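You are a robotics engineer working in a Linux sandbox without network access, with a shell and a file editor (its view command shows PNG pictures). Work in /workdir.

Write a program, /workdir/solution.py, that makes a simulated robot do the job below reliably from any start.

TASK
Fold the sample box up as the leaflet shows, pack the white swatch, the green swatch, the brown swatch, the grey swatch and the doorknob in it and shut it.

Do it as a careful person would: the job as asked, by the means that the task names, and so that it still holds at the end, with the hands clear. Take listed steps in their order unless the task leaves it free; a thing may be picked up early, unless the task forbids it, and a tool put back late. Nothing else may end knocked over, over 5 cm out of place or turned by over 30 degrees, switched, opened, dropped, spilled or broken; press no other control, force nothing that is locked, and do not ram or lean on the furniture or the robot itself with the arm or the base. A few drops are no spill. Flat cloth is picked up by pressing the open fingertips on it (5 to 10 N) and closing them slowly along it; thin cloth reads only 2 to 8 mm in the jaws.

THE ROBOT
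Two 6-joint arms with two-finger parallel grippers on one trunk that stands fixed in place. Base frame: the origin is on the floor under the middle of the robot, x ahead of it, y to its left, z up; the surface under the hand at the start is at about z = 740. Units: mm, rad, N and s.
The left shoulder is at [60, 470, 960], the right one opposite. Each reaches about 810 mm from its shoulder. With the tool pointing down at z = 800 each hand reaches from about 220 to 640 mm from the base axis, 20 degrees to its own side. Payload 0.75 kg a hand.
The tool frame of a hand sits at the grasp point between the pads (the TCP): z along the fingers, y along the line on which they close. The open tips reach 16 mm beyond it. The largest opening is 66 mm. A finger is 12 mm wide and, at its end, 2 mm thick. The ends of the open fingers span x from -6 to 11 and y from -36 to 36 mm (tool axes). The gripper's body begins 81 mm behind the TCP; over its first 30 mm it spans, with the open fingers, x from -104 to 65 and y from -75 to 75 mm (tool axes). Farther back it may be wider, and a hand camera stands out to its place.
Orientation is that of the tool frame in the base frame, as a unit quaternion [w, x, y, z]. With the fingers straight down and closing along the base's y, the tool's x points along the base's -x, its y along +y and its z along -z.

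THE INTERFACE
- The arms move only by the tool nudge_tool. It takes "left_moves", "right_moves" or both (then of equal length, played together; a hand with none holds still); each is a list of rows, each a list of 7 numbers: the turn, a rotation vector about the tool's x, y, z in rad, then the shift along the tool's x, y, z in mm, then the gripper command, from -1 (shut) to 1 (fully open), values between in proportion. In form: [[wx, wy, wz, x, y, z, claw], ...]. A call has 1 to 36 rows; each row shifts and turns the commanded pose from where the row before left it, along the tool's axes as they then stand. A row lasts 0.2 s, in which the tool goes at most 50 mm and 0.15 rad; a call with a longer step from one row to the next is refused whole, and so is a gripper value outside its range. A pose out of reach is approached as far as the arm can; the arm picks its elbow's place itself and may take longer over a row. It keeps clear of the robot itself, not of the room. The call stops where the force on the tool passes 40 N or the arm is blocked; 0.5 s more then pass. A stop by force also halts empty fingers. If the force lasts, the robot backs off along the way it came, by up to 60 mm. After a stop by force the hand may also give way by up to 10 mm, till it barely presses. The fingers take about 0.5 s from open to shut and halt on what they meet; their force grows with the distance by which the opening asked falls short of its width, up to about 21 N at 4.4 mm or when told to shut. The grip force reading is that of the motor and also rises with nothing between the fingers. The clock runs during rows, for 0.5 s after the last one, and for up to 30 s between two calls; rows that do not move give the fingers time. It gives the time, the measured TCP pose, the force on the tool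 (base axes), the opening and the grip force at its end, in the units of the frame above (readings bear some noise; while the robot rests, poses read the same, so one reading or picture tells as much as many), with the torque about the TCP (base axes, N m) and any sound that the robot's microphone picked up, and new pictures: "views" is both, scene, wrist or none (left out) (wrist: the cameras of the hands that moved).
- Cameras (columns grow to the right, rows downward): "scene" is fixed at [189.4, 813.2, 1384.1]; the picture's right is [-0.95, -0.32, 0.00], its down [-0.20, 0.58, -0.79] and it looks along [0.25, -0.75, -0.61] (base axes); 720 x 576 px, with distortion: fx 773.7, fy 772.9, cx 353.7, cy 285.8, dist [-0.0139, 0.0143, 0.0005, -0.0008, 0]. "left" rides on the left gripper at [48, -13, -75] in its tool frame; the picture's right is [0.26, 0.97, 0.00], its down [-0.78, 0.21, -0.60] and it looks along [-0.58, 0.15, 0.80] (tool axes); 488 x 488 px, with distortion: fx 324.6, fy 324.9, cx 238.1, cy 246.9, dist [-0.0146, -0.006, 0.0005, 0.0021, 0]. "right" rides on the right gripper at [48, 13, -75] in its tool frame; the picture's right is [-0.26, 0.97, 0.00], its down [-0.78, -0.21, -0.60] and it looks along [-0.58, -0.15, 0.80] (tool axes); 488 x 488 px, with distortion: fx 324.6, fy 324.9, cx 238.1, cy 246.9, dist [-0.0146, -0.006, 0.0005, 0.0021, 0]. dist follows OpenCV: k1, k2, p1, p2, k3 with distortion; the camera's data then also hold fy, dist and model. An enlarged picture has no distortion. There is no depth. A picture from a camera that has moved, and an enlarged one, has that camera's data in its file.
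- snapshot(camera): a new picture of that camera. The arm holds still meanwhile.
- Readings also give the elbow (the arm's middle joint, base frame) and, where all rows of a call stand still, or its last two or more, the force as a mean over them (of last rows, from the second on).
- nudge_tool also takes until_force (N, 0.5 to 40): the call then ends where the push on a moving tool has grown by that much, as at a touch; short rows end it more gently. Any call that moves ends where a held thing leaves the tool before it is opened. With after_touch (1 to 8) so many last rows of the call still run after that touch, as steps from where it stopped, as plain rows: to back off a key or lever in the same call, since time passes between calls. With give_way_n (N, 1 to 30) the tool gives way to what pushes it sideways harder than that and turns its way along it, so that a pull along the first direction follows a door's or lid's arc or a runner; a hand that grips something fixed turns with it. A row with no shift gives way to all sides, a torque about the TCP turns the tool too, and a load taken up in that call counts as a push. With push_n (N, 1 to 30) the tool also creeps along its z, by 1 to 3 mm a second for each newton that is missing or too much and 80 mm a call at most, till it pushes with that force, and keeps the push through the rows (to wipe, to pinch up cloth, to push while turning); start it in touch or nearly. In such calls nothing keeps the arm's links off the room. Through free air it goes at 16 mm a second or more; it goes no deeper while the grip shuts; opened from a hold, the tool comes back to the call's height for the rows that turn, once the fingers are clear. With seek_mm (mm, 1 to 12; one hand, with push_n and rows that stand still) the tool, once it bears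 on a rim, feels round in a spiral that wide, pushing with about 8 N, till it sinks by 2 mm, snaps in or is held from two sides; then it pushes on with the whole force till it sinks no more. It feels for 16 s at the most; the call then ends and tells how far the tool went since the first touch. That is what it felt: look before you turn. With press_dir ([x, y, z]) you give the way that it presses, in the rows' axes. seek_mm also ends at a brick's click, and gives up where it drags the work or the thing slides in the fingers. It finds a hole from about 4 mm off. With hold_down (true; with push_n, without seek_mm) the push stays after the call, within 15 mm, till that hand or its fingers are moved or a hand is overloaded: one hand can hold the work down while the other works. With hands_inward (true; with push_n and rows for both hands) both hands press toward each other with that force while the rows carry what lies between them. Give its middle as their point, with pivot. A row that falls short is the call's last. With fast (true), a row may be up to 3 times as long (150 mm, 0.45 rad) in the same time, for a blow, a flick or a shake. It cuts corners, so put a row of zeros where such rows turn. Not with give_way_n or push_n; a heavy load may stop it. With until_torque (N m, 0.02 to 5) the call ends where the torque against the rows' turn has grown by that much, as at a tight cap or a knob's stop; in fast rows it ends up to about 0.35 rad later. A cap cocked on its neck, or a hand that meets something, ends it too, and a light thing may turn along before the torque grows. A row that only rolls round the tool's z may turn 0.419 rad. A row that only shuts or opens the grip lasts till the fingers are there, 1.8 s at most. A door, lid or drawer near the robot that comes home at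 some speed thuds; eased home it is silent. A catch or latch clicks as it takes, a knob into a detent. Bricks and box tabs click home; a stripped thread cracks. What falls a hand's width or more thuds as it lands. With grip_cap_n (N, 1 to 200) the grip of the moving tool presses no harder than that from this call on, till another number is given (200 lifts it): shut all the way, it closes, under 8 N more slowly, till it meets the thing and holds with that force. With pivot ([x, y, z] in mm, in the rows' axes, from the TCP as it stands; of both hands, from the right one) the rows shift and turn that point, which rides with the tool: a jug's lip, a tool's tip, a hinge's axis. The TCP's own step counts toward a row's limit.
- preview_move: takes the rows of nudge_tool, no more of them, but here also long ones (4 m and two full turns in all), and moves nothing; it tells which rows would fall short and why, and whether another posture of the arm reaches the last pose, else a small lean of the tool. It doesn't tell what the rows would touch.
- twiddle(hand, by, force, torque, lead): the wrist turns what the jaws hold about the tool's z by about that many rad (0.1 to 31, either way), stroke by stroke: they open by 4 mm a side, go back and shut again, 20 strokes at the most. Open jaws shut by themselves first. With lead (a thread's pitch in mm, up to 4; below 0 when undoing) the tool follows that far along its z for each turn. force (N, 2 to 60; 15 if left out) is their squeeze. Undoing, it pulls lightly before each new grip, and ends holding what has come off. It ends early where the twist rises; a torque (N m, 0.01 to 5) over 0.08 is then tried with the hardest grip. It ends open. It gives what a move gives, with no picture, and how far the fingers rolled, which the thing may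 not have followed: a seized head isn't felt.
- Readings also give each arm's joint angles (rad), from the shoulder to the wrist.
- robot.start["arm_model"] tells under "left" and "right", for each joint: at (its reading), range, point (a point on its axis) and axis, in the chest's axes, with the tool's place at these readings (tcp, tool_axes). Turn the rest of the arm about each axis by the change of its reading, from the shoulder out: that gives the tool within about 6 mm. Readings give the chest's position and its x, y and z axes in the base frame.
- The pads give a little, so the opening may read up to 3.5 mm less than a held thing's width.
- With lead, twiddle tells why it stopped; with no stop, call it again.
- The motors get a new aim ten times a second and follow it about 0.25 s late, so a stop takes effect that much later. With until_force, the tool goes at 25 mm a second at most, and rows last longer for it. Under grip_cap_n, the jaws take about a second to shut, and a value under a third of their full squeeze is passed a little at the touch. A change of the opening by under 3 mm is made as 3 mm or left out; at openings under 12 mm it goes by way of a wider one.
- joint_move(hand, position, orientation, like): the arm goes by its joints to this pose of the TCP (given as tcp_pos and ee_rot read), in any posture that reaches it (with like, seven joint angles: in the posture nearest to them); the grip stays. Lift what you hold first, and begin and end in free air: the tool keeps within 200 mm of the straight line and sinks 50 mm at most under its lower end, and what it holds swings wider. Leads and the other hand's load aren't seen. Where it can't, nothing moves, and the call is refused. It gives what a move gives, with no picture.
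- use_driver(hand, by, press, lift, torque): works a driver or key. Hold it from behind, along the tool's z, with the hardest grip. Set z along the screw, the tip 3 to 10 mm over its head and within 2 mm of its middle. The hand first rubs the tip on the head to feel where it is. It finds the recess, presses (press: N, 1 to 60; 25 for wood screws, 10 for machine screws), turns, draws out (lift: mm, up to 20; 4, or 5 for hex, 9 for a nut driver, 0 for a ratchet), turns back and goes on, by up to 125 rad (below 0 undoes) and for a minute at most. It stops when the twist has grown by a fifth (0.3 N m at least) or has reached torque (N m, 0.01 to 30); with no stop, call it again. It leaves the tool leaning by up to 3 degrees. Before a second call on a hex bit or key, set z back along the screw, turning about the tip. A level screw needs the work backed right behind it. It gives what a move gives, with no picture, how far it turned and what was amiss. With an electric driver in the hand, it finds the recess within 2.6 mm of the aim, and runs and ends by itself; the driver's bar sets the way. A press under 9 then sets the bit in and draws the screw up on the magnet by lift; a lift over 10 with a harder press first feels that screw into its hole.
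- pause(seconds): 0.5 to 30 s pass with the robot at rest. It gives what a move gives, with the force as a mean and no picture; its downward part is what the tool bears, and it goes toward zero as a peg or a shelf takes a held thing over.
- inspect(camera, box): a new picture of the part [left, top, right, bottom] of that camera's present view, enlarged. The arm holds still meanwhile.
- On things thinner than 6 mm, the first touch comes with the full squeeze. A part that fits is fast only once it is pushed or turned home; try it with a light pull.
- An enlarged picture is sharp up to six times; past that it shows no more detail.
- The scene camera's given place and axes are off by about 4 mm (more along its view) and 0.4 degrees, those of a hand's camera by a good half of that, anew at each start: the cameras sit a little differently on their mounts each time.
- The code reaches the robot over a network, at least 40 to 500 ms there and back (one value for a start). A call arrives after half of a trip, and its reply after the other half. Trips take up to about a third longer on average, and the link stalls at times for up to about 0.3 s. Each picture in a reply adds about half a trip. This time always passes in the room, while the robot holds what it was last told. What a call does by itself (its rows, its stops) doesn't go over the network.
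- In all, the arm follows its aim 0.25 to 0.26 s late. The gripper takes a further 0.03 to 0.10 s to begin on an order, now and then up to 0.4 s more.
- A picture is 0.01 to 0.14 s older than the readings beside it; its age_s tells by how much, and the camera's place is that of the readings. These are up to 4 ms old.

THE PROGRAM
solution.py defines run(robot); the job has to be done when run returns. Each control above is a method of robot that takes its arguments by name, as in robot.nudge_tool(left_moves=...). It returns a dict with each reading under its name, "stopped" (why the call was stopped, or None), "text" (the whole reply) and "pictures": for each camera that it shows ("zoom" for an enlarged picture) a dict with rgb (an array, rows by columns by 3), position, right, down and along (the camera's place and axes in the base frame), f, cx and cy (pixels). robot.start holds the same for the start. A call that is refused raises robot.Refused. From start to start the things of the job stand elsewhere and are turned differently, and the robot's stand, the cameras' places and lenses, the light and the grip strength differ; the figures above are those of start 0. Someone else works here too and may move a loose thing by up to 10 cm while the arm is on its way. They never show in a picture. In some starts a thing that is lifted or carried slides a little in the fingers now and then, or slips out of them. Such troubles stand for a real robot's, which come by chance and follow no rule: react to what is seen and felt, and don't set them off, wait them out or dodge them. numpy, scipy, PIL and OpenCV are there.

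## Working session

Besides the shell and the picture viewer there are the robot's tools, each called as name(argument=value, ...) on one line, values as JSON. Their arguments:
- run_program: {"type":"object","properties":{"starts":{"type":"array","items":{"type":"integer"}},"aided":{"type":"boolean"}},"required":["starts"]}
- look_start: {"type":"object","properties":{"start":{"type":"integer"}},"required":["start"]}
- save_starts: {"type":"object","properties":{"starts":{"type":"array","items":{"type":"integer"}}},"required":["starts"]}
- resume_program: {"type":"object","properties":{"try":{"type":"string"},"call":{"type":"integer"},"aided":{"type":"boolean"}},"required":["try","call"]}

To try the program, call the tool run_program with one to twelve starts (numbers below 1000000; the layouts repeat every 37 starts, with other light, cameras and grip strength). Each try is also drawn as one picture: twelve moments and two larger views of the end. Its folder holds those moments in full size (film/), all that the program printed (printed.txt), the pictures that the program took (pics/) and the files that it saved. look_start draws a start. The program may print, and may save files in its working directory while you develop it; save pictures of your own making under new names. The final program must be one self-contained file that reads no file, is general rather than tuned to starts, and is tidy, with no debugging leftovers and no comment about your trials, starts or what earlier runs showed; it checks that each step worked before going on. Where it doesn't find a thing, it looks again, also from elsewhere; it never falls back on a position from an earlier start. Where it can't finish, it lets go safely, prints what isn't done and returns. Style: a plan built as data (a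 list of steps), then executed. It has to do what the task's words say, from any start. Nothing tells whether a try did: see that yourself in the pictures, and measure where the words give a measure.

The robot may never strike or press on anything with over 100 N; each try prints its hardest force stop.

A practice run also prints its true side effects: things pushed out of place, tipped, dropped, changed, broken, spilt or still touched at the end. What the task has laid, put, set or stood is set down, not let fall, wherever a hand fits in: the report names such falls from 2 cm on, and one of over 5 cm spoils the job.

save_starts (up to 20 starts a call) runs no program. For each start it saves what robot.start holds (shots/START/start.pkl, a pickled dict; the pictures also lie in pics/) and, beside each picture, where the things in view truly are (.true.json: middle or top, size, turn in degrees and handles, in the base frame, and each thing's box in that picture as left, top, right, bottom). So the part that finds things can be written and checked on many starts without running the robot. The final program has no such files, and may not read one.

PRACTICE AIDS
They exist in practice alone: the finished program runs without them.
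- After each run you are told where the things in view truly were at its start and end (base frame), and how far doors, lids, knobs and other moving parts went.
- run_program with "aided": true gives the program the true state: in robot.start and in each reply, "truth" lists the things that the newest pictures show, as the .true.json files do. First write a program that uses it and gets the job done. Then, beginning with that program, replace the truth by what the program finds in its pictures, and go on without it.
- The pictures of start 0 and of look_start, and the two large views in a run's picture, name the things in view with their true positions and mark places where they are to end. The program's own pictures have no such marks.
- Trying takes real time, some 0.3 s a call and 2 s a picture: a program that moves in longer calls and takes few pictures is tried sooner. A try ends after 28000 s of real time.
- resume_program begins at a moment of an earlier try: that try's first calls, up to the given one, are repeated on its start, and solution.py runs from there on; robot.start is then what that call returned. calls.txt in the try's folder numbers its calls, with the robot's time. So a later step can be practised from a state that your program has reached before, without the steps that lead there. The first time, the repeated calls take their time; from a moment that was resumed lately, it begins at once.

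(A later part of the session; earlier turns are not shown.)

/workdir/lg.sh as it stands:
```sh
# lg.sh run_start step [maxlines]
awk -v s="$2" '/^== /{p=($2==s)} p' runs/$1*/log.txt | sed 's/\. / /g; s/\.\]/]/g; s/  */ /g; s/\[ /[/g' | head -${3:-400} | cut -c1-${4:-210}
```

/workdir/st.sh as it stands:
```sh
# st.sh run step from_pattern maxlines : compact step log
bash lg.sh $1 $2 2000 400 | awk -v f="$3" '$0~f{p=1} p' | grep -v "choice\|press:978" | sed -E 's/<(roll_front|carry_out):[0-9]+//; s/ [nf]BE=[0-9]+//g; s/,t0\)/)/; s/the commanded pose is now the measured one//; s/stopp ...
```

run_program(starts=[153,150,154,149,142,155], aided=true)

```text
start 153: the program ran to its end; ended at 915 s after 415 calls; force stops 0; side effects: none; picture: runs/080_start153/film.png
truly, at the start (base frame, mm): sample box middle [357.0, 118.0, 741.0], turned -178.0 degrees; white swatch middle [325.0, 518.0, 749.0], turned 135.0 degrees; sample box inside top [357.0, 117.0, 743.0], turned -178.0 degrees; green swatch middle [339.0, 406.0, 749.0], turned -78.0 degrees; brown swatch middle [530.0, 363.0, 749.0], turned -118.0 degrees; grey swatch middle [374.0, -381.0, 749.0], turned 57.0 degrees; doorknob middle [305.0, -473.0, 751.0], turned -180.0 degrees; sample box inner wall middle [351.0, 293.0, 741.0], turned to -0.0 degrees (shut 90.0, open 0.0); sample box wall top middle [352.0, 264.0, 741.0], turned to -0.0 degrees (shut 90.0, open 0.0); sample box right lid wing middle [243.0, -119.0, 741.0], turned to 0.0 degrees (shut 90.0, open 0.0); sample box left front ear middle [485.0, 240.0, 741.0], turned to -0.0 degrees (shut 90.0, open 0.0); sample box right back ear middle [229.0, -3.0, 741.0], turned to 0.0 degrees (shut 90.0, open 0.0);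 sample box front wall middle [353.0, 235.0, 741.0], turned to -0.0 degrees (shut 90.0, open 0.0); sample box lid middle [365.0, -111.0, 741.0], turned to 0.0 degrees (shut 90.0, open 0.0); sample box back wall middle [361.0, 1.0, 741.0], turned to -0.0 degrees (shut 90.0, open 0.0); sample box lid flap middle [369.0, -218.0, 741.0], turned to 0.0 degrees (shut 90.0, open 0.0)
truly, at the end (base frame, mm): sample box middle [384.0, 56.0, 742.0], turned -179.0 degrees; white swatch middle [325.0, 518.0, 749.0], turned 135.0 degrees; sample box inside top [384.0, 54.0, 743.0], turned -179.0 degrees; green swatch middle [339.0, 406.0, 749.0], turned -78.0 degrees; brown swatch middle [475.0, 420.0, 749.0], turned -180.0 degrees; grey swatch middle [404.0, -457.0, 749.0], turned -1.0 degrees; doorknob middle [305.0, -473.0, 751.0], turned -180.0 degrees; sample box wall top middle [383.0, 145.0, 793.0], turned to 90.1 degrees (shut 90.0, open 0.0); sample box front wall middle [383.0, 148.0, 767.0], turned to 89.4 degrees (shut 90.0, open 0.0); sample box left side middle [491.0, 57.0, 767.0], turned to 89.2 degrees (shut 90.0, open 0.0); sample box right side middle [277.0, 55.0, 767.0], turned to 89.2 degrees (shut 90.0, open 0.0); sample box right back ear middle [307.0, -33.0, 767.0], turned to 90.6 degrees (shut 90.0, open 0.0); sample box back wall middle [385.0, -61.0, 741.0], turned to -0.0 degrees (shut 90.0, open 0.0); sample box lid flap middle [387.0, -281.0, 742.0], turned to 0.0 degrees (shut 90.0, open 0.0); sample box right lid wing middle [264.0, -178.0, 742.0], turned to 0.1 degrees (shut 90.0, open 0.0); sample box lid middle [386.0, -173.0, 741.0], turned to 0.0 degrees (shut 90.0, open 0.0)
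truly, parts that move: sample box inner wall turns from 90 (shut) to 0 (open) degrees: -0 at the start, -0.2 to 109.1 on the way, 89.1 at the end; sample box wall top turns from 90 (shut) to 0 (open) degrees: -0 at the start, -0.2 to 108.3 on the way, 90.1 at the end; sample box right lid wing turns from 90 (shut) to 0 (open) degrees: 0 at the start, 0 to 0.1 on the way, 0.1 at the end; sample box left front ear turns from 90 (shut) to 0 (open) degrees: -0 at the start, -0.2 to 132.1 on the way, 83.5 at the end; sample box right back ear turns from 90 (shut) to 0 (open) degrees: 0 at the start, -1.7 to 154.6 on the way, 90.6 at the end; sample box front wall turns from 90 (shut) to 0 (open) degrees: -0 at the start, -0.2 to 90.5 on the way, 89.4 at the end; sample box lid turns from 90 (shut) to 0 (open) degrees: 0 at the start, 0 to 0.1 on the way, 0 at the end; sample box back wall turns from 90 (shut) to 0 (open) degrees: -0 at the start, -1.1 to 0.3 on the way, -0 at the end
Trying to raise the front wall and lock it over the ears: the front wall does not come upright.

start 150: the program ran to its end; ended at 908 s after 456 calls; force stops 0; side effects: none; picture: runs/080_start150/film.png
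truly, at the start (base frame, mm): sample box middle [413.0, 85.0, 741.0], turned -173.0 degrees; white swatch middle [330.0, 341.0, 749.0], turned -82.0 degrees; sample box inside top [413.0, 84.0, 743.0], turned -173.0 degrees; green swatch middle [427.0, 389.0, 749.0], turned -132.0 degrees; brown swatch middle [647.0, 309.0, 749.0], turned 96.0 degrees; grey swatch middle [330.0, -444.0, 749.0], turned -169.0 degrees; doorknob middle [355.0, -336.0, 751.0], turned -91.0 degrees; sample box inner wall middle [393.0, 259.0, 741.0], turned to -0.0 degrees (shut 90.0, open 0.0); sample box wall top middle [396.0, 230.0, 741.0], turned to -0.0 degrees (shut 90.0, open 0.0); sample box front wall middle [400.0, 202.0, 741.0], turned to -0.0 degrees (shut 90.0, open 0.0); sample box right back ear middle [295.0, -46.0, 741.0], turned to 0.0 degrees (shut 90.0, open 0.0); sample box left front ear middle [531.0, 217.0, 741.0], turned to -0.0 degrees (shut 90.0, open 0.0); sample box right front ear middle [268.0, 187.0, 741.0], turned to -0.0 degrees (shut 90.0, open 0.0); sample box right side middle [282.0, 70.0, 741.0], turned to 0.0 degrees (shut 90.0, open 0.0); sample box right lid wing middle [319.0, -160.0, 741.0], turned to 0.0 degrees (shut 90.0, open 0.0); sample box back wall middle [427.0, -31.0, 741.0], turned to -0.0 degrees (shut 90.0, open 0.0)
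truly, at the end (base frame, mm): sample box middle [384.0, 47.0, 742.0], turned -179.0 degrees; white swatch middle [535.0, 367.0, 749.0], turned -45.0 degrees; sample box inside top [384.0, 45.0, 743.0], turned -179.0 degrees; green swatch middle [385.0, 415.0, 749.0], turned -134.0 degrees; brown swatch middle [647.0, 309.0, 749.0], turned 96.0 degrees; grey swatch middle [416.0, -462.0, 749.0], turned -179.0 degrees; doorknob middle [548.0, -385.0, 751.0], turned 44.0 degrees; sample box wall top middle [382.0, 135.0, 793.0], turned to 89.9 degrees (shut 90.0, open 0.0); sample box inner wall middle [382.0, 131.0, 767.0], turned to 89.3 degrees (shut 90.0, open 0.0); sample box front wall middle [382.0, 139.0, 767.0], turned to 89.4 degrees (shut 90.0, open 0.0); sample box right side middle [277.0, 45.0, 767.0], turned to 89.2 degrees (shut 90.0, open 0.0); sample box left side middle [490.0, 48.0, 767.0], turned to 89.2 degrees (shut 90.0, open 0.0); sample box right back ear middle [307.0, -42.0, 767.0], turned to 90.6 degrees (shut 90.0, open 0.0); sample box left back ear middle [463.0, -40.0, 767.0], turned to 90.4 degrees (shut 90.0, open 0.0); sample box back wall middle [386.0, -71.0, 741.0], turned to -0.0 degrees (shut 90.0, open 0.0); sample box lid flap middle [389.0, -290.0, 742.0], turned to 0.0 degrees (shut 90.0, open 0.0)
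truly, parts that move: sample box inner wall turns from 90 (shut) to 0 (open) degrees: -0 at the start, -0.6 to 109.4 on the way, 89.3 at the end; sample box wall top turns from 90 (shut) to 0 (open) degrees: -0 at the start, -0.1 to 101.6 on the way, 89.9 at the end; sample box front wall turns from 90 (shut) to 0 (open) degrees: -0 at the start, -1.3 to 90.6 on the way, 89.4 at the end; sample box right back ear turns from 90 (shut) to 0 (open) degrees: 0 at the start, -2 to 154.7 on the way, 90.6 at the end; sample box left front ear turns from 90 (shut) to 0 (open) degrees: -0 at the start, -0.2 to 133.1 on the way, 89.6 at the end; sample box right front ear turns from 90 (shut) to 0 (open) degrees: -0 at the start, -2 to 132.2 on the way, 89.6 at the end; sample box right side turns from 90 (shut) to 0 (open) degrees: 0 at the start, 0 to 134.7 on the way, 89.2 at the end; sample box right lid wing turns from 90 (shut) to 0 (open) degrees: 0 at the start, 0 to 0 on the way, 0 at the end
Trying to see that the grey swatch is out of the way: something slipped out of the right hand.

start 154: the program ran to its end; ended at 902 s after 418 calls; force stops 0; side effects: none; picture: runs/080_start154/film.png
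truly, at the start (base frame, mm): sample box middle [460.0, 70.0, 741.0], turned 175.0 degrees; white swatch middle [372.0, 385.0, 749.0], turned 47.0 degrees; sample box inside top [460.0, 69.0, 743.0], turned 175.0 degrees; green swatch middle [583.0, 357.0, 749.0], turned 118.0 degrees; brown swatch middle [616.0, 460.0, 749.0], turned 178.0 degrees; grey swatch middle [594.0, -334.0, 749.0], turned 175.0 degrees; doorknob middle [712.0, -268.0, 751.0], turned 0.0 degrees; sample box inner wall middle [476.0, 244.0, 741.0], turned to -0.0 degrees (shut 90.0, open 0.0); sample box wall top middle [473.0, 216.0, 741.0], turned to -0.0 degrees (shut 90.0, open 0.0); sample box front wall middle [471.0, 187.0, 741.0], turned to -0.0 degrees (shut 90.0, open 0.0); sample box right front ear middle [339.0, 199.0, 741.0], turned to -0.0 degrees (shut 90.0, open 0.0); sample box right back ear middle [319.0, -34.0, 741.0], turned to 0.0 degrees (shut 90.0, open 0.0); sample box right lid wing middle [319.0, -151.0, 741.0], turned to 0.0 degrees (shut 90.0, open 0.0); sample box right side middle [329.0, 82.0, 741.0], turned to 0.0 degrees (shut 90.0, open 0.0); sample box left front ear middle [602.0, 176.0, 741.0], turned to -0.0 degrees (shut 90.0, open 0.0); sample box back wall middle [450.0, -47.0, 741.0], turned to -0.0 degrees (shut 90.0, open 0.0)
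truly, at the end (base frame, mm): sample box middle [383.0, 46.0, 742.0], turned -179.0 degrees; white swatch middle [434.0, 430.0, 749.0], turned 135.0 degrees; sample box inside top [383.0, 45.0, 743.0], turned -179.0 degrees; green swatch middle [583.0, 357.0, 749.0], turned 118.0 degrees; brown swatch middle [616.0, 460.0, 749.0], turned 178.0 degrees; grey swatch middle [554.0, -400.0, 749.0], turned -135.0 degrees; doorknob middle [712.0, -268.0, 751.0], turned 0.0 degrees; sample box wall top middle [382.0, 135.0, 793.0], turned to 90.4 degrees (shut 90.0, open 0.0); sample box inner wall middle [382.0, 131.0, 767.0], turned to 88.8 degrees (shut 90.0, open 0.0); sample box front wall middle [382.0, 138.0, 767.0], turned to 89.4 degrees (shut 90.0, open 0.0); sample box right side middle [276.0, 44.0, 767.0], turned to 89.2 degrees (shut 90.0, open 0.0); sample box left side middle [490.0, 48.0, 767.0], turned to 89.2 degrees (shut 90.0, open 0.0); sample box right back ear middle [307.0, -43.0, 767.0], turned to 90.6 degrees (shut 90.0, open 0.0); sample box left back ear middle [463.0, -40.0, 767.0], turned to 90.4 degrees (shut 90.0, open 0.0); sample box back wall middle [385.0, -71.0, 742.0], turned to -0.0 degrees (shut 90.0, open 0.0); sample box lid flap middle [390.0, -290.0, 742.0], turned to 0.0 degrees (shut 90.0, open 0.0)
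truly, parts that move: sample box inner wall turns from 90 (shut) to 0 (open) degrees: -0 at the start, -0.1 to 109.7 on the way, 88.8 at the end; sample box wall top turns from 90 (shut) to 0 (open) degrees: -0 at the start, -0.1 to 105.4 on the way, 90.4 at the end; sample box front wall turns from 90 (shut) to 0 (open) degrees: -0 at the start, -2.8 to 90.6 on the way, 89.4 at the end; sample box right front ear turns from 90 (shut) to 0 (open) degrees: -0 at the start, -2.1 to 131.9 on the way, 89.6 at the end; sample box right back ear turns from 90 (shut) to 0 (open) degrees: 0 at the start, -2.1 to 154.7 on the way, 90.6 at the end; sample box right lid wing turns from 90 (shut) to 0 (open) degrees: 0 at the start, 0 to 0.1 on the way, 0.1 at the end; sample box right side turns from 90 (shut) to 0 (open) degrees: 0 at the start, 0 to 134.8 on the way, 89.2 at the end; sample box left front ear turns from 90 (shut) to 0 (open) degrees: -0 at the start, -0.7 to 131.8 on the way, 89.6 at the end
Trying to raise the front wall and lock it over the ears: the front wall does not come upright.

start 149: the program ran to its end; ended at 853 s after 429 calls; force stops 0; side effects: none; picture: runs/080_start149/film.png
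truly, at the start (base frame, mm): sample box middle [373.0, 27.0, 741.0], turned -171.0 degrees; white swatch middle [303.0, 282.0, 749.0], turned 144.0 degrees; sample box inside top [373.0, 25.0, 743.0], turned -171.0 degrees; green swatch middle [437.0, 416.0, 749.0], turned -50.0 degrees; brown swatch middle [547.0, 311.0, 749.0], turned 49.0 degrees; grey swatch middle [302.0, -406.0, 749.0], turned 27.0 degrees; doorknob middle [594.0, -301.0, 751.0], turned -175.0 degrees; sample box back wall middle [392.0, -89.0, 741.0], turned to -0.0 degrees (shut 90.0, open 0.0); sample box lid middle [410.0, -199.0, 741.0], turned to 0.0 degrees (shut 90.0, open 0.0); sample box right back ear middle [262.0, -110.0, 741.0], turned to 0.0 degrees (shut 90.0, open 0.0); sample box right lid wing middle [291.0, -222.0, 741.0], turned to 0.0 degrees (shut 90.0, open 0.0); sample box left lid wing middle [531.0, -183.0, 741.0], turned to 0.0 degrees (shut 90.0, open 0.0); sample box left back ear middle [522.0, -67.0, 741.0], turned to 0.0 degrees (shut 90.0, open 0.0); sample box lid flap middle [428.0, -305.0, 741.0], turned to 0.0 degrees (shut 90.0, open 0.0); sample box right side middle [243.0, 6.0, 741.0], turned to 0.0 degrees (shut 90.0, open 0.0); sample box left side middle [504.0, 48.0, 741.0], turned to 0.0 degrees (shut 90.0, open 0.0)
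truly, at the end (base frame, mm): sample box middle [377.0, 43.0, 742.0], turned -178.0 degrees; white swatch middle [322.0, 404.0, 749.0], turned -179.0 degrees; sample box inside top [377.0, 41.0, 743.0], turned -178.0 degrees; green swatch middle [424.0, 435.0, 749.0], turned -180.0 degrees; brown swatch middle [530.0, 390.0, 749.0], turned -134.0 degrees; grey swatch middle [403.0, -455.0, 749.0], turned 0.0 degrees; doorknob middle [566.0, -363.0, 751.0], turned -180.0 degrees; sample box wall top middle [374.0, 131.0, 793.0], turned to 90.3 degrees (shut 90.0, open 0.0); sample box inner wall middle [375.0, 127.0, 767.0], turned to 88.9 degrees (shut 90.0, open 0.0); sample box front wall middle [374.0, 135.0, 767.0], turned to 89.4 degrees (shut 90.0, open 0.0); sample box left side middle [484.0, 46.0, 767.0], turned to 89.2 degrees (shut 90.0, open 0.0); sample box right side middle [270.0, 39.0, 767.0], turned to 89.2 degrees (shut 90.0, open 0.0); sample box left back ear middle [458.0, -43.0, 767.0], turned to 90.8 degrees (shut 90.0, open 0.0); sample box right back ear middle [302.0, -48.0, 767.0], turned to 89.9 degrees (shut 90.0, open 0.0); sample box back wall middle [381.0, -74.0, 742.0], turned to -0.0 degrees (shut 90.0, open 0.0); sample box lid flap middle [388.0, -294.0, 742.0], turned to 0.0 degrees (shut 90.0, open 0.0)
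truly, parts that move: sample box back wall turns from 90 (shut) to 0 (open) degrees: -0 at the start, -0.4 to 0.3 on the way, -0 at the end; sample box lid turns from 90 (shut) to 0 (open) degrees: 0 at the start, 0 to 0.1 on the way, 0 at the end; sample box right back ear turns from 90 (shut) to 0 (open) degrees: 0 at the start, -2 to 153.7 on the way, 89.9 at the end; sample box right lid wing turns from 90 (shut) to 0 (open) degrees: 0 at the start, 0 to 0.1 on the way, 0.1 at the end; sample box left lid wing turns from 90 (shut) to 0 (open) degrees: 0 at the start, 0 to 0.5 on the way, 0.5 at the end; sample box left back ear turns from 90 (shut) to 0 (open) degrees: 0 at the start, 0 to 155.3 on the way, 90.8 at the end; sample box lid flap turns from 90 (shut) to 0 (open) degrees: 0 at the start, 0 to 0 on the way, 0 at the end; sample box right side turns from 90 (shut) to 0 (open) degrees: 0 at the start, 0 to 135.1 on the way, 89.2 at the end

start 142: the program ran to its end; ended at 934 s after 466 calls; force stops 0; side effects: none; picture: runs/080_start142/film.png
truly, at the start (base frame, mm): sample box middle [395.0, 64.0, 741.0], turned -177.0 degrees; white swatch middle [476.0, 490.0, 749.0], turned 22.0 degrees; sample box inside top [395.0, 63.0, 743.0], turned -177.0 degrees; green swatch middle [428.0, 370.0, 749.0], turned 55.0 degrees; brown swatch middle [636.0, 372.0, 749.0], turned -41.0 degrees; grey swatch middle [668.0, -317.0, 749.0], turned 16.0 degrees; doorknob middle [357.0, -382.0, 751.0], turned 17.0 degrees; sample box inner wall middle [385.0, 238.0, 741.0], turned to -0.0 degrees (shut 90.0, open 0.0); sample box wall top middle [386.0, 210.0, 741.0], turned to -0.0 degrees (shut 90.0, open 0.0); sample box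 front wall middle [388.0, 181.0, 741.0], turned to -0.0 degrees (shut 90.0, open 0.0); sample box left front ear middle [520.0, 189.0, 741.0], turned to -0.0 degrees (shut 90.0, open 0.0); sample box right front ear middle [256.0, 174.0, 741.0], turned to -0.0 degrees (shut 90.0, open 0.0); sample box right back ear middle [270.0, -60.0, 741.0], turned to 0.0 degrees (shut 90.0, open 0.0); sample box right side middle [263.0, 56.0, 741.0], turned to 0.0 degrees (shut 90.0, open 0.0); sample box back wall middle [402.0, -53.0, 741.0], turned to -0.0 degrees (shut 90.0, open 0.0); sample box right lid wing middle [287.0, -175.0, 741.0], turned to 0.0 degrees (shut 90.0, open 0.0)
truly, at the end (base frame, mm): sample box middle [390.0, 42.0, 742.0], turned -178.0 degrees; green swatch middle [379.0, 416.0, 749.0], turned 45.0 degrees; brown swatch middle [636.0, 372.0, 749.0], turned -41.0 degrees; grey swatch middle [668.0, -317.0, 749.0], turned 16.0 degrees; doorknob middle [406.0, -447.0, 751.0], turned -16.0 degrees; sample box wall top middle [387.0, 130.0, 793.0], turned to 89.4 degrees (shut 90.0, open 0.0); sample box front wall middle [387.0, 134.0, 767.0], turned to 89.4 degrees (shut 90.0, open 0.0); sample box left side middle [497.0, 45.0, 767.0], turned to 89.2 degrees (shut 90.0, open 0.0); sample box right side middle [283.0, 39.0, 767.0], turned to 89.2 degrees (shut 90.0, open 0.0); sample box right back ear middle [315.0, -48.0, 767.0], turned to 90.5 degrees (shut 90.0, open 0.0); sample box back wall middle [394.0, -75.0, 741.0], turned to -0.0 degrees (shut 90.0, open 0.0); sample box lid flap middle [401.0, -295.0, 742.0], turned to 0.0 degrees (shut 90.0, open 0.0); sample box right lid wing middle [276.0, -194.0, 742.0], turned to 0.1 degrees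 (shut 90.0, open 0.0); sample box lid middle [398.0, -187.0, 741.0], turned to 0.0 degrees (shut 90.0, open 0.0); sample box left lid wing middle [520.0, -187.0, 742.0], turned to 0.1 degrees (shut 90.0, open 0.0); leaflet middle [809.0, 50.0, 873.0], turned -97.0 degrees
truly, parts that move: sample box inner wall turns from 90 (shut) to 0 (open) degrees: -0 at the start, -0.3 to 109 on the way, 89.8 at the end; sample box wall top turns from 90 (shut) to 0 (open) degrees: -0 at the start, -0.1 to 107.2 on the way, 89.4 at the end; sample box front wall turns from 90 (shut) to 0 (open) degrees: -0 at the start, -0.6 to 90.5 on the way, 89.4 at the end; sample box left front ear turns from 90 (shut) to 0 (open) degrees: -0 at the start, -0.1 to 133.6 on the way, 89.6 at the end; sample box right front ear turns from 90 (shut) to 0 (open) degrees: -0 at the start, -1.4 to 132.1 on the way, 89.6 at the end; sample box right back ear turns from 90 (shut) to 0 (open) degrees: 0 at the start, -1.4 to 154.8 on the way, 90.5 at the end; sample box right side turns from 90 (shut) to 0 (open) degrees: 0 at the start, 0 to 134.5 on the way, 89.2 at the end; sample box back wall turns from 90 (shut) to 0 (open) degrees: -0 at the start, -0.4 to 0.5 on the way, -0 at the end
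Trying to see that the doorknob is out of the way: the doorknob is not where it was.

start 155: the program ran to its end; ended at 1257 s after 523 calls; force stops 1, the hardest at 42 N; side effects: none; picture: runs/080_start155/film.png
truly, at the start (base frame, mm): sample box middle [375.0, 135.0, 741.0], turned 178.0 degrees; white swatch middle [315.0, 421.0, 749.0], turned 129.0 degrees; sample box inside top [375.0, 133.0, 743.0], turned 178.0 degrees; green swatch middle [500.0, 414.0, 749.0], turned -176.0 degrees; brown swatch middle [602.0, 372.0, 749.0], turned -60.0 degrees; grey swatch middle [359.0, -320.0, 749.0], turned 139.0 degrees; doorknob middle [386.0, -410.0, 751.0], turned -94.0 degrees; sample box inner wall middle [381.0, 309.0, 741.0], turned to -0.0 degrees (shut 90.0, open 0.0); sample box wall top middle [380.0, 281.0, 741.0], turned to -0.0 degrees (shut 90.0, open 0.0); sample box right back ear middle [239.0, 23.0, 741.0], turned to 0.0 degrees (shut 90.0, open 0.0); sample box front wall middle [379.0, 252.0, 741.0], turned to -0.0 degrees (shut 90.0, open 0.0); sample box left front ear middle [511.0, 248.0, 741.0], turned to -0.0 degrees (shut 90.0, open 0.0); sample box right lid wing middle [245.0, -93.0, 741.0], turned to 0.0 degrees (shut 90.0, open 0.0); sample box back wall middle [371.0, 18.0, 741.0], turned to -0.0 degrees (shut 90.0, open 0.0); sample box lid middle [367.0, -94.0, 741.0], turned to 0.0 degrees (shut 90.0, open 0.0); sample box right side middle [243.0, 140.0, 741.0], turned to 0.0 degrees (shut 90.0, open 0.0)
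truly, at the end (base frame, mm): sample box middle [390.0, 64.0, 742.0], turned -180.0 degrees; white swatch middle [315.0, 421.0, 749.0], turned 129.0 degrees; sample box inside top [390.0, 62.0, 743.0], turned -180.0 degrees; green swatch middle [500.0, 414.0, 749.0], turned -176.0 degrees; brown swatch middle [602.0, 372.0, 749.0], turned -60.0 degrees; grey swatch middle [551.0, -399.0, 749.0], turned -136.0 degrees; doorknob middle [400.0, -445.0, 751.0], turned -95.0 degrees; sample box wall top middle [390.0, 152.0, 793.0], turned to 87.5 degrees (shut 90.0, open 0.0); sample box inner wall middle [390.0, 149.0, 768.0], turned to 91.7 degrees (shut 90.0, open 0.0); sample box front wall middle [390.0, 156.0, 767.0], turned to 89.4 degrees (shut 90.0, open 0.0); sample box left side middle [497.0, 65.0, 767.0], turned to 89.0 degrees (shut 90.0, open 0.0); sample box right side middle [283.0, 63.0, 767.0], turned to 89.0 degrees (shut 90.0, open 0.0); sample box left back ear middle [469.0, -24.0, 767.0], turned to 90.2 degrees (shut 90.0, open 0.0); sample box right back ear middle [313.0, -24.0, 767.0], turned to 91.1 degrees (shut 90.0, open 0.0); sample box back wall middle [391.0, -53.0, 742.0], turned to -0.0 degrees (shut 90.0, open 0.0); sample box lid flap middle [393.0, -273.0, 742.0], turned to 0.0 degrees (shut 90.0, open 0.0)
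truly, parts that move: sample box inner wall turns from 90 (shut) to 0 (open) degrees: -0 at the start, -0.2 to 110.3 on the way, 91.7 at the end; sample box wall top turns from 90 (shut) to 0 (open) degrees: -0 at the start, -0.2 to 97.6 on the way, 87.5 at the end; sample box right back ear turns from 90 (shut) to 0 (open) degrees: 0 at the start, -0.5 to 155 on the way, 91.1 at the end; sample box front wall turns from 90 (shut) to 0 (open) degrees: -0 at the start, -1 to 90.5 on the way, 89.4 at the end; sample box left front ear turns from 90 (shut) to 0 (open) degrees: -0 at the start, -0.3 to 132.6 on the way, 89.6 at the end; sample box right lid wing turns from 90 (shut) to 0 (open) degrees: 0 at the start, 0 to 0 on the way, 0 at the end; sample box back wall turns from 90 (shut) to 0 (open) degrees: -0 at the start, -0.9 to 0.3 on the way, -0 at the end; sample box lid turns from 90 (shut) to 0 (open) degrees: 0 at the start, -0.1 to 0.2 on the way, 0 at the end
Trying to raise the near side wall: the left hand met something hard.
Trying to raise the front wall and lock it over the ears: the tabs have not clicked home.
Trying to raise the front wall and lock it over the ears: the tabs have not clicked home.
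Trying to raise the front wall and lock it over the ears: the tabs have not clicked home.
```

```bash
cd /workdir; bash st.sh 080_start155 15 squeeze 200 | grep -v "steer\|see#" | cut -c1-150 | head -90
```

```text
 squeeze_tabs:1838<lock_front:1891 l c388 tip[43 77 9] e[3 -2 3] w27.5 f[-8 10 10] box(390,40,0) fS=90 nFE=90 fFE=90 F=90 T=97 I=60 
 squeeze:1842<squeeze_tabs:1847 l c389 tip[43 86 10] e[3 4 1] w8.3 f[1 1 -7] box(390,40,0) fS=88 nFE=90 fFE=90 F=90 T=71 I=109 
 wait 3 c390 w8.3 0.0 
 squeeze:1842<squeeze_tabs:1852 l c391 tip[41 88 10] e[1 -0 1] w8.3 f[9 -20 -10] box(389,41,1) fS=88 nFE=90 fFE=90 F=90 T=71 I=109 
 wait 2 c392 w8.3 0.0 box(389,42,1) fS=88 nFE=90 fFE=90 F=90 T=71 I=109
 squeeze:1842<squeeze_tabs:1854 l c393 tip[40 88 9] e[0 -0 2] w8.3 f[-0 -6 19] 
 release_front:1863<lock_front:1892 l c394 tip[41 83 12] e[1 -6 3] w40.5 f[-1 0 -6] box(389,42,1) fS=88 nFE=90 fFE=90 F=90 T=70 I=109 
 leave:1032<release_front:1864 l c395 tip[39 79 96] e[-2 -4 4] w40.5 f[-1 0 -5] box(389,42,1) nS=88 fS=88 fFE=90 F=90 T=70 I=109 
 leave:1032<release_front:1867 r c397 tip[16 -17 85] e[-2 -0 -2] w0.0 f[1 -0 -6] box(389,42,1) nS=88 fS=88 fFE=90 F=90 T=70 I=108 
 land:1021<press_top:1880 l c401 tip[1 87 68] e[1 2 -0] w0.0 f[2 -2 4] 
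 land:1022<press_top:1880 l c402 tip[-2 84 57] e[-2 -1 4] w0.0 f[1 1 11] 
 press:1018<land:1023 l c403 tip[-3 84 57] e[-1 -0 -0] w0.0 f[3 -2 12] 
 press:1018<land:1025 l c404 tip[-3 84 57] e[0 0 -0] w0.0 f[2 0 24] 
 wait 3 c405 w0.0 0.0 
 leave:1032<press_top:1882 l c406 tip[-4 85 127] e[-1 1 0] w0.0 f[1 -1 -4] 
!!! Trying to raise the front wall and lock it over the ears: the tabs have not clicked home lock_front:1895 c407
 pinch:1300<slide:1350 l c418 tip[-106 -1 25] e[2 -1 -1] w43.2 f[1 -2 2] 
 pinch:1301<slide:1350 l c419 tip[-107 1 25] e[1 1 -0] w1.8 f[5 -9 1] box(390,43,1) nS=88 fS=88 fFE=90 F=90 T=70 I=108 
 slide:1352<bring_box:1379 l c420 tip[-107 18 26] e[-0 1 -1] w1.8 f[5 -9 -0] box(389,58,0) nS=88 fS=88 fFE=90 F=90 T=70 I=108 
 slide:1354<bring_box:1379 l c421 tip[-107 1 86] e[1 1 0] w33.5 f[-1 1 -6] box(389,58,0) nS=88 fS=88 fFE=90 F=90 T=70 I=107 
 straddle_front:1831<lock_front:1889 l c425 tip[40 78 16] e[0 2 -1] w56.3 f[0 1 2] 
 land:1021<hold_down:1320 r c428 tip[19 -19 20] e[-1 1 -0] w0.0 f[-5 -6 5] box(389,58,0) nS=88 fS=88 F=90 T=70 I=107 
 land:1022<hold_down:1320 r c429 tip[22 -19 8] e[2 1 3] w0.0 f[-6 -5 7] box(390,59,0) nS=88 fS=88 F=90 T=70 I=108 
 press:1018<land:1023 r c430 tip[22 -19 8] e[0 0 -0] w0.0 f[-2 -3 12] box(390,59,0) nS=88 fS=88 F=90 T=70 I=107 
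 press:1018<land:1025 r c431 tip[22 -19 7] e[0 0 -0] w0.0 f[-4 -3 27] 
 squeeze_tabs:1838<lock_front:1891 l c432 tip[38 78 4] e[-2 -1 -2] w28.6 f[1 -0 9] 
 squeeze:1842<squeeze_tabs:1847 l c433 tip[40 86 5] e[-0 4 0] w8.3 f[7 -6 -0] box(391,58,-1) nS=88 fS=88 F=90 T=70 I=110 
 wait 3 c434 w8.3 0.0 
 squeeze:1842<squeeze_tabs:1852 l c435 tip[37 88 5] e[-3 -0 0] w8.3 f[6 -20 -4] box(390,60,0) nS=88 fS=88 F=90 T=70 I=110 
 wait 2 c436 w8.3 0.0 box(389,60,0) nS=88 fS=88 F=90 T=70 I=110
 squeeze:1842<squeeze_tabs:1854 l c437 tip[37 89 5] e[-3 0 2] w8.3 f[-0 -7 18] box(389,60,0) nS=88 fS=88 F=90 T=71 I=109 
 release_front:1863<lock_front:1892 l c438 tip[39 88 9] e[1 -1 4] w40.1 f[-1 3 -5] box(389,60,0) nS=88 fS=88 F=90 T=70 I=108 
 leave:1032<release_front:1864 l c439 tip[38 88 90] e[-1 0 1] w40.1 f[-0 1 -5] 
 leave:1032<release_front:1867 r c441 tip[24 -19 90] e[1 -1 3] w0.0 f[0 0 -6] box(390,60,0) nS=88 fS=88 F=90 T=70 I=108 
 land:1021<press_top:1880 l c445 tip[-1 84 68] e[-1 -1 -0] w0.0 f[0 -2 3] 
 land:1022<press_top:1880 l c446 tip[1 85 57] e[1 -0 4] w0.0 f[2 -2 11] 
 press:1018<land:1023 l c447 tip[1 86 57] e[-0 0 -0] w0.0 f[2 -3 10] 
 press:1018<land:1025 l c448 tip[1 86 57] e[0 0 -0] w0.0 f[0 -0 23] 
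 wait 3 c449 w0.0 0.0 box(390,60,0) nS=88 fS=88 F=90 T=70 I=107
 leave:1032<press_top:1882 l c450 tip[1 86 128] e[-0 0 1] w0.0 f[-1 1 -5] 
!!! Trying to raise the front wall and lock it over the ears: the tabs have not clicked home lock_front:1895 c451
 straddle_front:1831<lock_front:1889 l c461 tip[41 76 16] e[1 0 -2] w56.2 f[2 -1 3] 
 land:1021<hold_down:1320 r c464 tip[21 -21 22] e[1 -1 2] w0.0 f[-5 -6 5] box(390,60,0) nS=88 fS=88 F=90 T=70 I=107 
 land:1022<hold_down:1320 r c465 tip[22 -18 8] e[2 2 3] w0.0 f[-6 -7 6] box(390,61,0) nS=88 fS=88 F=90 T=70 I=108 
 press:1018<land:1023 r c466 tip[22 -18 8] e[0 0 -0] w0.0 f[-2 -0 12] 
 press:1018<land:1025 r c467 tip[23 -18 7] e[0 -0 -1] w0.0 f[-5 -4 28] 
 squeeze_tabs:1838<lock_front:1891 l c468 tip[38 79 4] e[-2 1 -2] w29.0 f[1 0 6] 
 squeeze:1842<squeeze_tabs:1847 l c469 tip[40 87 5] e[-0 5 0] w8.3 f[6 -5 -0] box(391,60,0) nS=88 fS=88 F=90 T=70 I=110 
 wait 3 c470 w8.3 0.0 
 squeeze:1842<squeeze_tabs:1852 l c471 tip[38 89 5] e[-2 0 1] w8.3 f[8 -20 -2] box(390,61,0) nS=88 fS=88 F=90 T=70 I=110 
 wait 2 c472 w8.3 0.0 
 squeeze:1842<squeeze_tabs:1854 l c473 tip[38 90 4] e[-2 1 2] w8.3 f[3 -9 24] box(390,62,0) nS=88 fS=88 F=90 T=71 I=109 
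 release_front:1863<lock_front:1892 l c474 tip[38 88 7] e[0 -2 3] w40.0 f[-1 1 -5] box(390,62,0) nS=88 fS=88 F=90 T=70 I=108 
 leave:1032<release_front:1864 l c475 tip[37 87 87] e[-2 -1 -0] w40.0 f[-0 0 -5] 
 leave:1032<release_front:1867 r c477 tip[24 -18 89] e[2 1 2] w0.0 f[0 -1 -5] 
 land:1021<press_top:1880 l c481 tip[-1 86 68] e[-1 1 -0] w0.0 f[-1 -1 3] 
 land:1022<press_top:1880 l c482 tip[1 84 57] e[1 -1 4] w0.0 f[0 -1 8] 
 press:1018<land:1023 l c483 tip[1 84 57] e[-0 0 -0] w0.0 f[-1 1 10] 
 press:1018<land:1025 l c484 tip[1 84 57] e[0 0 -0] w0.0 f[-0 1 27] 
 wait 3 c485 w0.0 0.0 box(390,62,0) nS=88 fS=88 F=90 T=70 I=107
 leave:1032<press_top:1882 l c486 tip[-0 84 128] e[-1 -0 1] w0.0 f[-0 0 -5] box(390,61,0) nS=88 fS=88 F=90 T=70 I=107 
!!! Trying to raise the front wall and lock it over the ears: the tabs have not clicked home lock_front:1895 c487
 straddle_front:1831<lock_front:1889 l c497 tip[39 75 18] e[-1 -0 1] w56.0 f[2 -2 3] 
 land:1021<hold_down:1320 r c500 tip[20 -19 22] e[0 1 2] w0.0 f[-4 -6 5] box(390,61,0) nS=88 fS=88 F=90 T=70 I=107 
 land:1022<hold_down:1320 r c501 tip[19 -18 8] e[-1 2 2] w0.0 f[-6 -6 7] box(391,62,0) nS=88 fS=88 F=90 T=70 I=108 
 press:1018<land:1023 r c502 tip[20 -17 7] e[0 0 -0] w0.0 f[-1 -2 12] box(391,63,0) nS=88 fS=88 F=90 T=70 I=108 
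 press:1018<land:1025 r c503 tip[20 -17 7] e[0 -0 -0] w0.0 f[3 2 26] 
 squeeze_tabs:1838<lock_front:1891 l c504 tip[39 79 4] e[-1 1 -2] w29.0 f[1 2 8] box(391,63,0) nS=88 fS=88 F=88 T=68 I=89 
 squeeze:1842<squeeze_tabs:1847 l c505 tip[39 89 5] e[-1 7 0] w8.6 f[4 -3 -2] box(391,63,0) nS=88 fS=88 F=90 T=70 I=110 
 wait 3 c506 w8.6 0.0 box(391,62,0) nS=88 fS=88 F=90 T=70 I=110
 squeeze:1842<squeeze_tabs:1852 l c507 tip[38 90 5] e[-2 1 0] w8.5 f[7 -19 -10] box(390,63,0) nS=88 fS=88 F=90 T=71 I=110 
 wait 2 c508 w8.5 0.0 
 squeeze:1842<squeeze_tabs:1854 l c509 tip[38 90 4] e[-2 2 2] w8.5 f[-7 0 23] box(390,64,0) nS=88 fS=88 F=90 T=72 I=108 
 release_front:1863<lock_front:1892 l c510 tip[40 88 6] e[3 -2 2] w39.4 f[1 0 -4] box(390,64,0) nS=88 fS=88 F=90 T=74 I=105 
 leave:1032<release_front:1864 l c511 tip[41 88 86] e[1 -0 -0] w39.4 f[0 -0 -4] box(390,64,0) nS=88 fS=88 F=90 T=75 I=104 
 leave:1032<release_front:1867 r c513 tip[18 -18 87] e[-1 1 0] w0.0 f[0 -0 -6] 
 land:1021<press_top:1880 l c517 tip[-2 85 66] e[-2 -0 -2] w0.0 f[-1 -1 4] 
 land:1022<press_top:1880 l c518 tip[0 86 57] e[0 0 4] w0.0 f[-1 0 6] box(390,64,0) nS=89 fS=89 F=90 T=79 I=100 
 ! heard: click, click
 press:1018<land:1023 l c519 tip[1 86 56] e[0 0 -0] w0.0 f[4 -6 12] box(390,64,0) nS=89 fS=89 F=90 T=80 I=99 
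 press:1018<land:1025 l c520 tip[1 86 56] e[0 -0 -1] w0.0 f[2 -1 22] box(390,64,0) nS=89 fS=89 F=90 T=84 I=95 
 wait 3 c521 w0.0 0.0 box(390,64,0) nS=89 fS=89 F=89 T=87 I=92
 leave:1032<press_top:1882 l c522 tip[1 86 127] e[-0 1 1] w0.0 f[-1 1 -5] box(390,64,0) nS=89 fS=89 F=89 T=88 I=92 
```

```bash
cd /workdir; for s in 153 150 154 149 142; do echo "--- $s"; bash st.sh 080_start$s 15 squeeze 200 | grep -v "steer\|see#" | sed -E 's/box\([^)]*\)//; s/ [nf](S|FE)=[0-9]+//g; s/<[a-z_]+:[0-9]+//' | cut -c1-110 | head -20; done; grep "^== 15" runs/080_start*/log.txt | cut -c1-110
```

```text
--- 153
 squeeze_tabs:1838 l c396 tip[41 78 8] e[1 -0 2] w29.0 f[-7 9 10]  F=90 T=98 I=59 
 squeeze:1842 l c397 tip[41 85 8] e[1 3 -0] w13.6 f[7 -4 -3]  F=90 T=71 I=104 
 wait 3 c398 w8.3 0.0  F=90 T=71 I=109
 squeeze:1842 l c399 tip[40 89 8] e[-0 0 0] w8.3 f[9 -20 -10]  F=90 T=71 I=109 
 wait 2 c400 w8.3 0.0 
 squeeze:1842 l c401 tip[40 90 8] e[-0 1 2] w8.3 f[2 -8 22]  F=90 T=73 I=107 
 release_front:1863 l c402 tip[42 86 12] e[2 -3 4] w40.0 f[-1 1 -4]  F=90 T=78 I=101 
 leave:1032 l c403 tip[42 85 94] e[-0 -1 2] w40.0 f[1 -1 -4]  F=90 T=79 I=100 
 leave:1032 r c405 tip[23 -18 88] e[0 -0 0] w0.0 f[1 1 -5] 
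 land:1021 l c409 tip[-1 86 68] e[-1 1 -0] w0.0 f[1 0 4] 
 ! heard: click, click
 land:1022 l c410 tip[0 84 57] e[0 -2 4] w0.0 f[-1 1 10]  F=90 T=81 I=98 
 press:1018 l c411 tip[0 84 57] e[-0 0 -0] w0.0 f[-4 5 12] 
 press:1018 l c412 tip[1 84 56] e[0 -0 -1] w0.0 f[-4 5 24]  F=90 T=90 I=90 
 wait 3 c413 w0.0 0.0  F=90 T=90 I=89
 leave:1032 l c414 tip[1 83 126] e[0 -0 1] w0.0 f[1 -1 -4]  F=89 T=90 I=89 
--- 150
 squeeze_tabs:1838 l c437 tip[45 79 10] e[5 1 3] w28.4 f[-7 11 10]  F=90 T=98 I=58 
 squeeze:1842 l c438 tip[46 85 10] e[6 3 0] w18.0 f[6 -3 -9]  F=89 T=78 I=90 
 wait 3 c439 w8.1 0.0  F=90 T=71 I=109
 squeeze:1842 l c440 tip[44 90 10] e[4 1 0] w8.1 f[8 -19 -10]  F=90 T=71 I=109 
 wait 2 c441 w8.1 0.0  F=90 T=71 I=109
 squeeze:1842 l c442 tip[44 90 10] e[4 2 2] w8.1 f[3 -7 20]  F=90 T=72 I=108 
 release_front:1863 l c443 tip[49 85 15] e[5 -6 5] w39.6 f[-1 0 -4]  F=90 T=74 I=104 
 leave:1032 l c444 tip[53 81 102] e[4 -4 7] w39.6 f[2 -2 -5]  F=90 T=76 I=103 
 leave:1032 r c446 tip[15 -16 88] e[-4 2 1] w0.0 f[0 -1 -5] 
 land:1021 l c450 tip[0 85 68] e[0 -1 0] w0.0 f[1 -1 4] 
 ! heard: click, click
 land:1022 l c451 tip[0 84 56] e[0 -1 3] w0.0 f[-4 5 9]  F=90 T=80 I=99 
 press:1018 l c452 tip[0 84 56] e[0 0 -0] w0.0 f[0 2 11] 
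 press:1018 l c453 tip[1 84 55] e[0 -0 -1] w0.0 f[0 0 23]  F=90 T=89 I=90 
 wait 3 c454 w0.0 0.0  F=90 T=90 I=89
 leave:1032 l c455 tip[-2 83 127] e[-2 -1 2] w0.0 f[1 1 -3]  F=89 T=90 I=89 
--- 154
 squeeze_tabs:1838 l c399 tip[41 80 8] e[1 1 2] w28.1 f[-6 9 13]  F=90 T=98 I=59 
 squeeze:1842 l c400 tip[41 84 8] e[1 2 -0] w19.1 f[3 -3 -2]  F=89 T=80 I=87 
 wait 3 c401 w8.2 0.0  F=90 T=70 I=110
 squeeze:1842 l c402 tip[41 90 8] e[1 2 -0] w8.2 f[7 -17 -11]  F=90 T=71 I=110 
 wait 2 c403 w8.2 0.0  F=90 T=71 I=110
 squeeze:1842 l c404 tip[41 90 7] e[1 2 1] w8.2 f[-6 -1 21]  F=90 T=72 I=108 
 release_front:1863 l c405 tip[42 87 11] e[2 -3 3] w40.2 f[1 0 -3]  F=90 T=76 I=103 
 leave:1032 l c406 tip[41 86 91] e[-1 -1 1] w40.2 f[2 -0 -4]  F=90 T=77 I=102 
 leave:1032 r c408 tip[20 -20 86] e[-1 -1 -1] w0.0 f[1 1 -6] 
 land:1021 l c412 tip[-2 84 67] e[-2 -1 -1] w0.0 f[0 -1 4] 
 ! heard: click, click
 land:1022 l c413 tip[-2 83 56] e[-2 -3 3] w0.0 f[1 -3 11]  F=90 T=81 I=98 
 press:1018 l c414 tip[-2 83 56] e[-0 1 0] w0.0 f[-3 5 11]  F=90 T=82 I=97 
 press:1018 l c415 tip[-2 83 55] e[-0 -0 -1] w0.0 f[-1 3 24]  F=90 T=89 I=90 
 wait 3 c416 w0.0 0.0  F=90 T=90 I=89
 leave:1032 l c417 tip[-4 81 122] e[-1 -2 -2] w0.0 f[2 -0 -4]  F=89 T=90 I=89 
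--- 149
 squeeze_tabs:1838 l c408 tip[44 78 9] e[4 -1 2] w30.4 f[-4 7 8]  F=90 T=98 I=56 
 squeeze:1842 l c409 tip[43 80 9] e[3 -2 -0] w25.0 f[9 -8 -9]  F=89 T=96 I=64 
 wait 3 c410 w23.7 0.0  F=89 T=92 I=70
 squeeze:1842 l c411 tip[43 83 9] e[3 -0 -0] w18.6 f[8 -7 -18]  F=89 T=79 I=89 
 wait 3 c412 w8.3 0.0  F=90 T=71 I=109
 squeeze:1842 l c413 tip[42 90 9] e[2 1 0] w8.3 f[10 -20 -10]  F=90 T=71 I=109 
 wait 2 c414 w8.3 0.0  F=90 T=71 I=109
 squeeze:1842 l c415 tip[42 91 9] e[2 2 2] w8.6 f[2 -8 18]  F=90 T=76 I=105 
 release_front:1863 l c416 tip[47 85 16] e[5 -6 6] w40.0 f[1 -0 -4]  F=90 T=79 I=100 
 leave:1032 l c417 tip[48 82 100] e[1 -3 4] w40.0 f[1 -2 -5]  F=90 T=80 I=100 
 leave:1032 r c419 tip[20 -14 90] e[-1 2 4] w0.0 f[2 1 -4]  F=90 T=80 I=99 
 land:1021 l c423 tip[-1 84 68] e[-1 -1 0] w0.0 f[1 0 3] 
 ! heard: click, click
 land:1022 l c424 tip[0 84 56] e[0 -1 3] w0.0 f[-1 0 8] 
 press:1018 l c425 tip[0 84 56] e[0 0 -0] w0.0 f[-5 5 12]  F=90 T=81 I=98 
 press:1018 l c426 tip[0 84 55] e[0 -0 -1] w0.0 f[-3 3 22]  F=90 T=88 I=91 
 wait 3 c427 w0.0 0.0  F=90 T=90 I=89
 leave:1032 l c428 tip[0 82 125] e[-0 -2 -0] w0.0 f[0 -1 -5]  F=89 T=90 I=89 
--- 142
 squeeze_tabs:1838 l c447 tip[38 80 5] e[-2 1 -1] w28.0 f[1 2 10]  F=89 T=97 I=62 
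 squeeze:1842 l c448 tip[38 83 5] e[-2 1 0] w21.6 f[5 -5 -6]  F=89 T=84 I=82 
 wait 3 c449 w8.4 0.0  F=90 T=71 I=109
 squeeze:1842 l c450 tip[37 90 5] e[-3 2 0] w8.4 f[8 -21 -8] 
 wait 2 c451 w8.4 0.0 
 squeeze:1842 l c452 tip[37 90 5] e[-3 2 2] w8.4 f[0 -6 25]  F=90 T=72 I=108 
 release_front:1863 l c453 tip[37 88 7] e[-0 -2 2] w40.4 f[5 -3 -4]  F=90 T=77 I=102 
 leave:1032 l c454 tip[36 86 86] e[-1 -2 -1] w40.4 f[-0 1 -6]  F=90 T=78 I=101 
 leave:1032 r c456 tip[21 -16 88] e[-0 2 0] w0.0 f[1 -0 -6]  F=90 T=78 I=101 
 land:1021 l c460 tip[0 86 66] e[0 1 -2] w0.0 f[1 -2 3] 
 ! heard: click, click
 land:1022 l c461 tip[-0 85 56] e[-0 -0 3] w0.0 f[-0 -0 12]  F=90 T=81 I=98 
 press:1018 l c462 tip[-1 86 56] e[-0 1 -0] w0.0 f[-3 3 15]  F=90 T=82 I=97 
 press:1018 l c463 tip[-0 86 55] e[0 -0 -1] w0.0 f[0 0 23]  F=90 T=88 I=91 
 wait 3 c464 w0.0 0.0  F=90 T=89 I=90
 leave:1032 l c465 tip[-2 86 127] e[-1 -0 2] w0.0 f[-0 -0 -5]  F=89 T=89 I=90 
runs/080_start142/log.txt:== 15 raise the front wall and lock it over the ears t774 c389 box(395,48,1,t0) nS=7
runs/080_start149/log.txt:== 15 raise the front wall and lock it over the ears t709 c359 box(384,53,0,t0) nS=7
runs/080_start150/log.txt:== 15 raise the front wall and lock it over the ears t771 c389 box(387,54,0,t0) nS=7
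runs/080_start153/log.txt:== 15 raise the front wall and lock it over the ears t666 c301 box(388,50,0,t0) nS=8
runs/080_start154/log.txt:== 15 raise the front wall and lock it over the ears t654 c304 box(392,51,0,t0) nS=7
runs/080_start155/log.txt:== 15 raise the front wall and lock it over the ears t808 c339 box(392,51,0,t0) nS=7
```

```bash
cd /workdir; awk '/^def squeeze_tabs/,/^def front_locked/' sol_ctx15a.py; for r in runs/076_start1* runs/078_start1*; do n=$(basename $r); echo $n $(bash st.sh $n 15 squeeze 300 | grep -A1 "f\[.* [12][0-9]\]" | grep -B1 "press_tabs.* w[34][0-9]" | grep -o "T=[0-9]*" | tr '\n' ' ') $(grep -c "clicked home" $r/log.txt); done
```

```text
def squeeze_tabs(job, hand, facing):
    """Draws the inner wall's foot along the floor, easing its load, until the tabs are over their slots."""
    job.move(hand, at_front(job, facing, 1.5 + 5j, 0, 29, -2 - 6j), step=4, hold=3)
    tip = place(inverse(job.box.crease('front')) @ job.arms[hand].tool(), [0, 0, TIP])

    def squeeze(width, force, drop=0):
        job.move(hand, replace(at_front(job, facing, 1.5 + 1j * (tip[2] - drop), 0, width, force), width=0),
                 step=4, hold=3)

    for width, force in ((22, 0j), (20, 10j), (16, 10 + 12j), (12, 20 + 12j), (10, 22 + 16j),
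                         (10, 25 + 18j), (10, 27 + 12j), (10, 27 + 20j)):
        squeeze(width, force)
        job.wait(3)
        if job.width(hand) < 5:
            raise Trouble('the inner wall has slipped from the fingers')
        if job.width(hand) < 12:
            squeeze(9, 16 + 8j)
            job.wait(2)
            squeeze(9, 10 - 20j, 2)
            return
    raise Trouble('the tabs have not reached their slots')


def press_tabs(job, hand, facing):
    """Lets go of the double wall and presses on its top."""
    job.foresee(LOCKED, 1, SPRUNG)
    job.arms[hand].target = job.arms[hand].q
    job.move(hand, Way(width=40, rows=3))
    job.leave(hand, 80)
    job.belief.loosen(4, 2)
    job.check(hand)
    if job.box.folds['front'] < 80:
        raise Trouble('the front wall has sprung open')
    on_top = at_front(job, facing, -3.4 + 54j, 0, 0).tool
    job.move(hand, Way(raised(on_top, 25), 0, rows=3))
    job.land(hand, on_top, 32)
    job.wait(3)
    job.leave(hand, 70)


def lock_front(job, hand):
    """Rolls the front wall over the ears, and works its tabs into their slots until they click."""
    facing = (roll_over if job.box.folds['front'] < 80 else straddle_front)(job, hand)
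    hold_down(job, OTHER[hand], [(FORK_PLACE + u, v) for u, v in ((0, 20), (0, 0), (0, -20), (-20, -20))], (), 32)
    squeeze_tabs(job, hand, facing)
    press_tabs(job, hand, facing)
    job.leave(OTHER[hand], 80)
    job.check(hand)
    if not front_locked(job, hand):
        raise Trouble('the tabs have not clicked home')


def front_locked(job, _):
076_start115 0
076_start121 T=73 T=78 0
076_start124 T=73 T=77 0
076_start125 T=72 T=75 0
076_start126 T=72 T=76 0
076_start127 T=74 T=79 0
076_start128 T=74 T=78 0
076_start129 T=71 T=77 0
076_start130 T=76 0
076_start131 T=72 T=77 0
076_start132 T=73 T=77 0
076_start133 0
078_start115 T=73 T=76 0
078_start124 T=76 T=79 0
078_start134 T=72 T=77 0
078_start135 T=72 T=74 1
078_start136 T=72 T=78 0
078_start137 T=76 0
078_start138 T=80 T=88 0
078_start139 T=72 T=76 0
078_start140 T=81 0
078_start141 0
078_start142 0
078_start143 T=71 T=78 0
```

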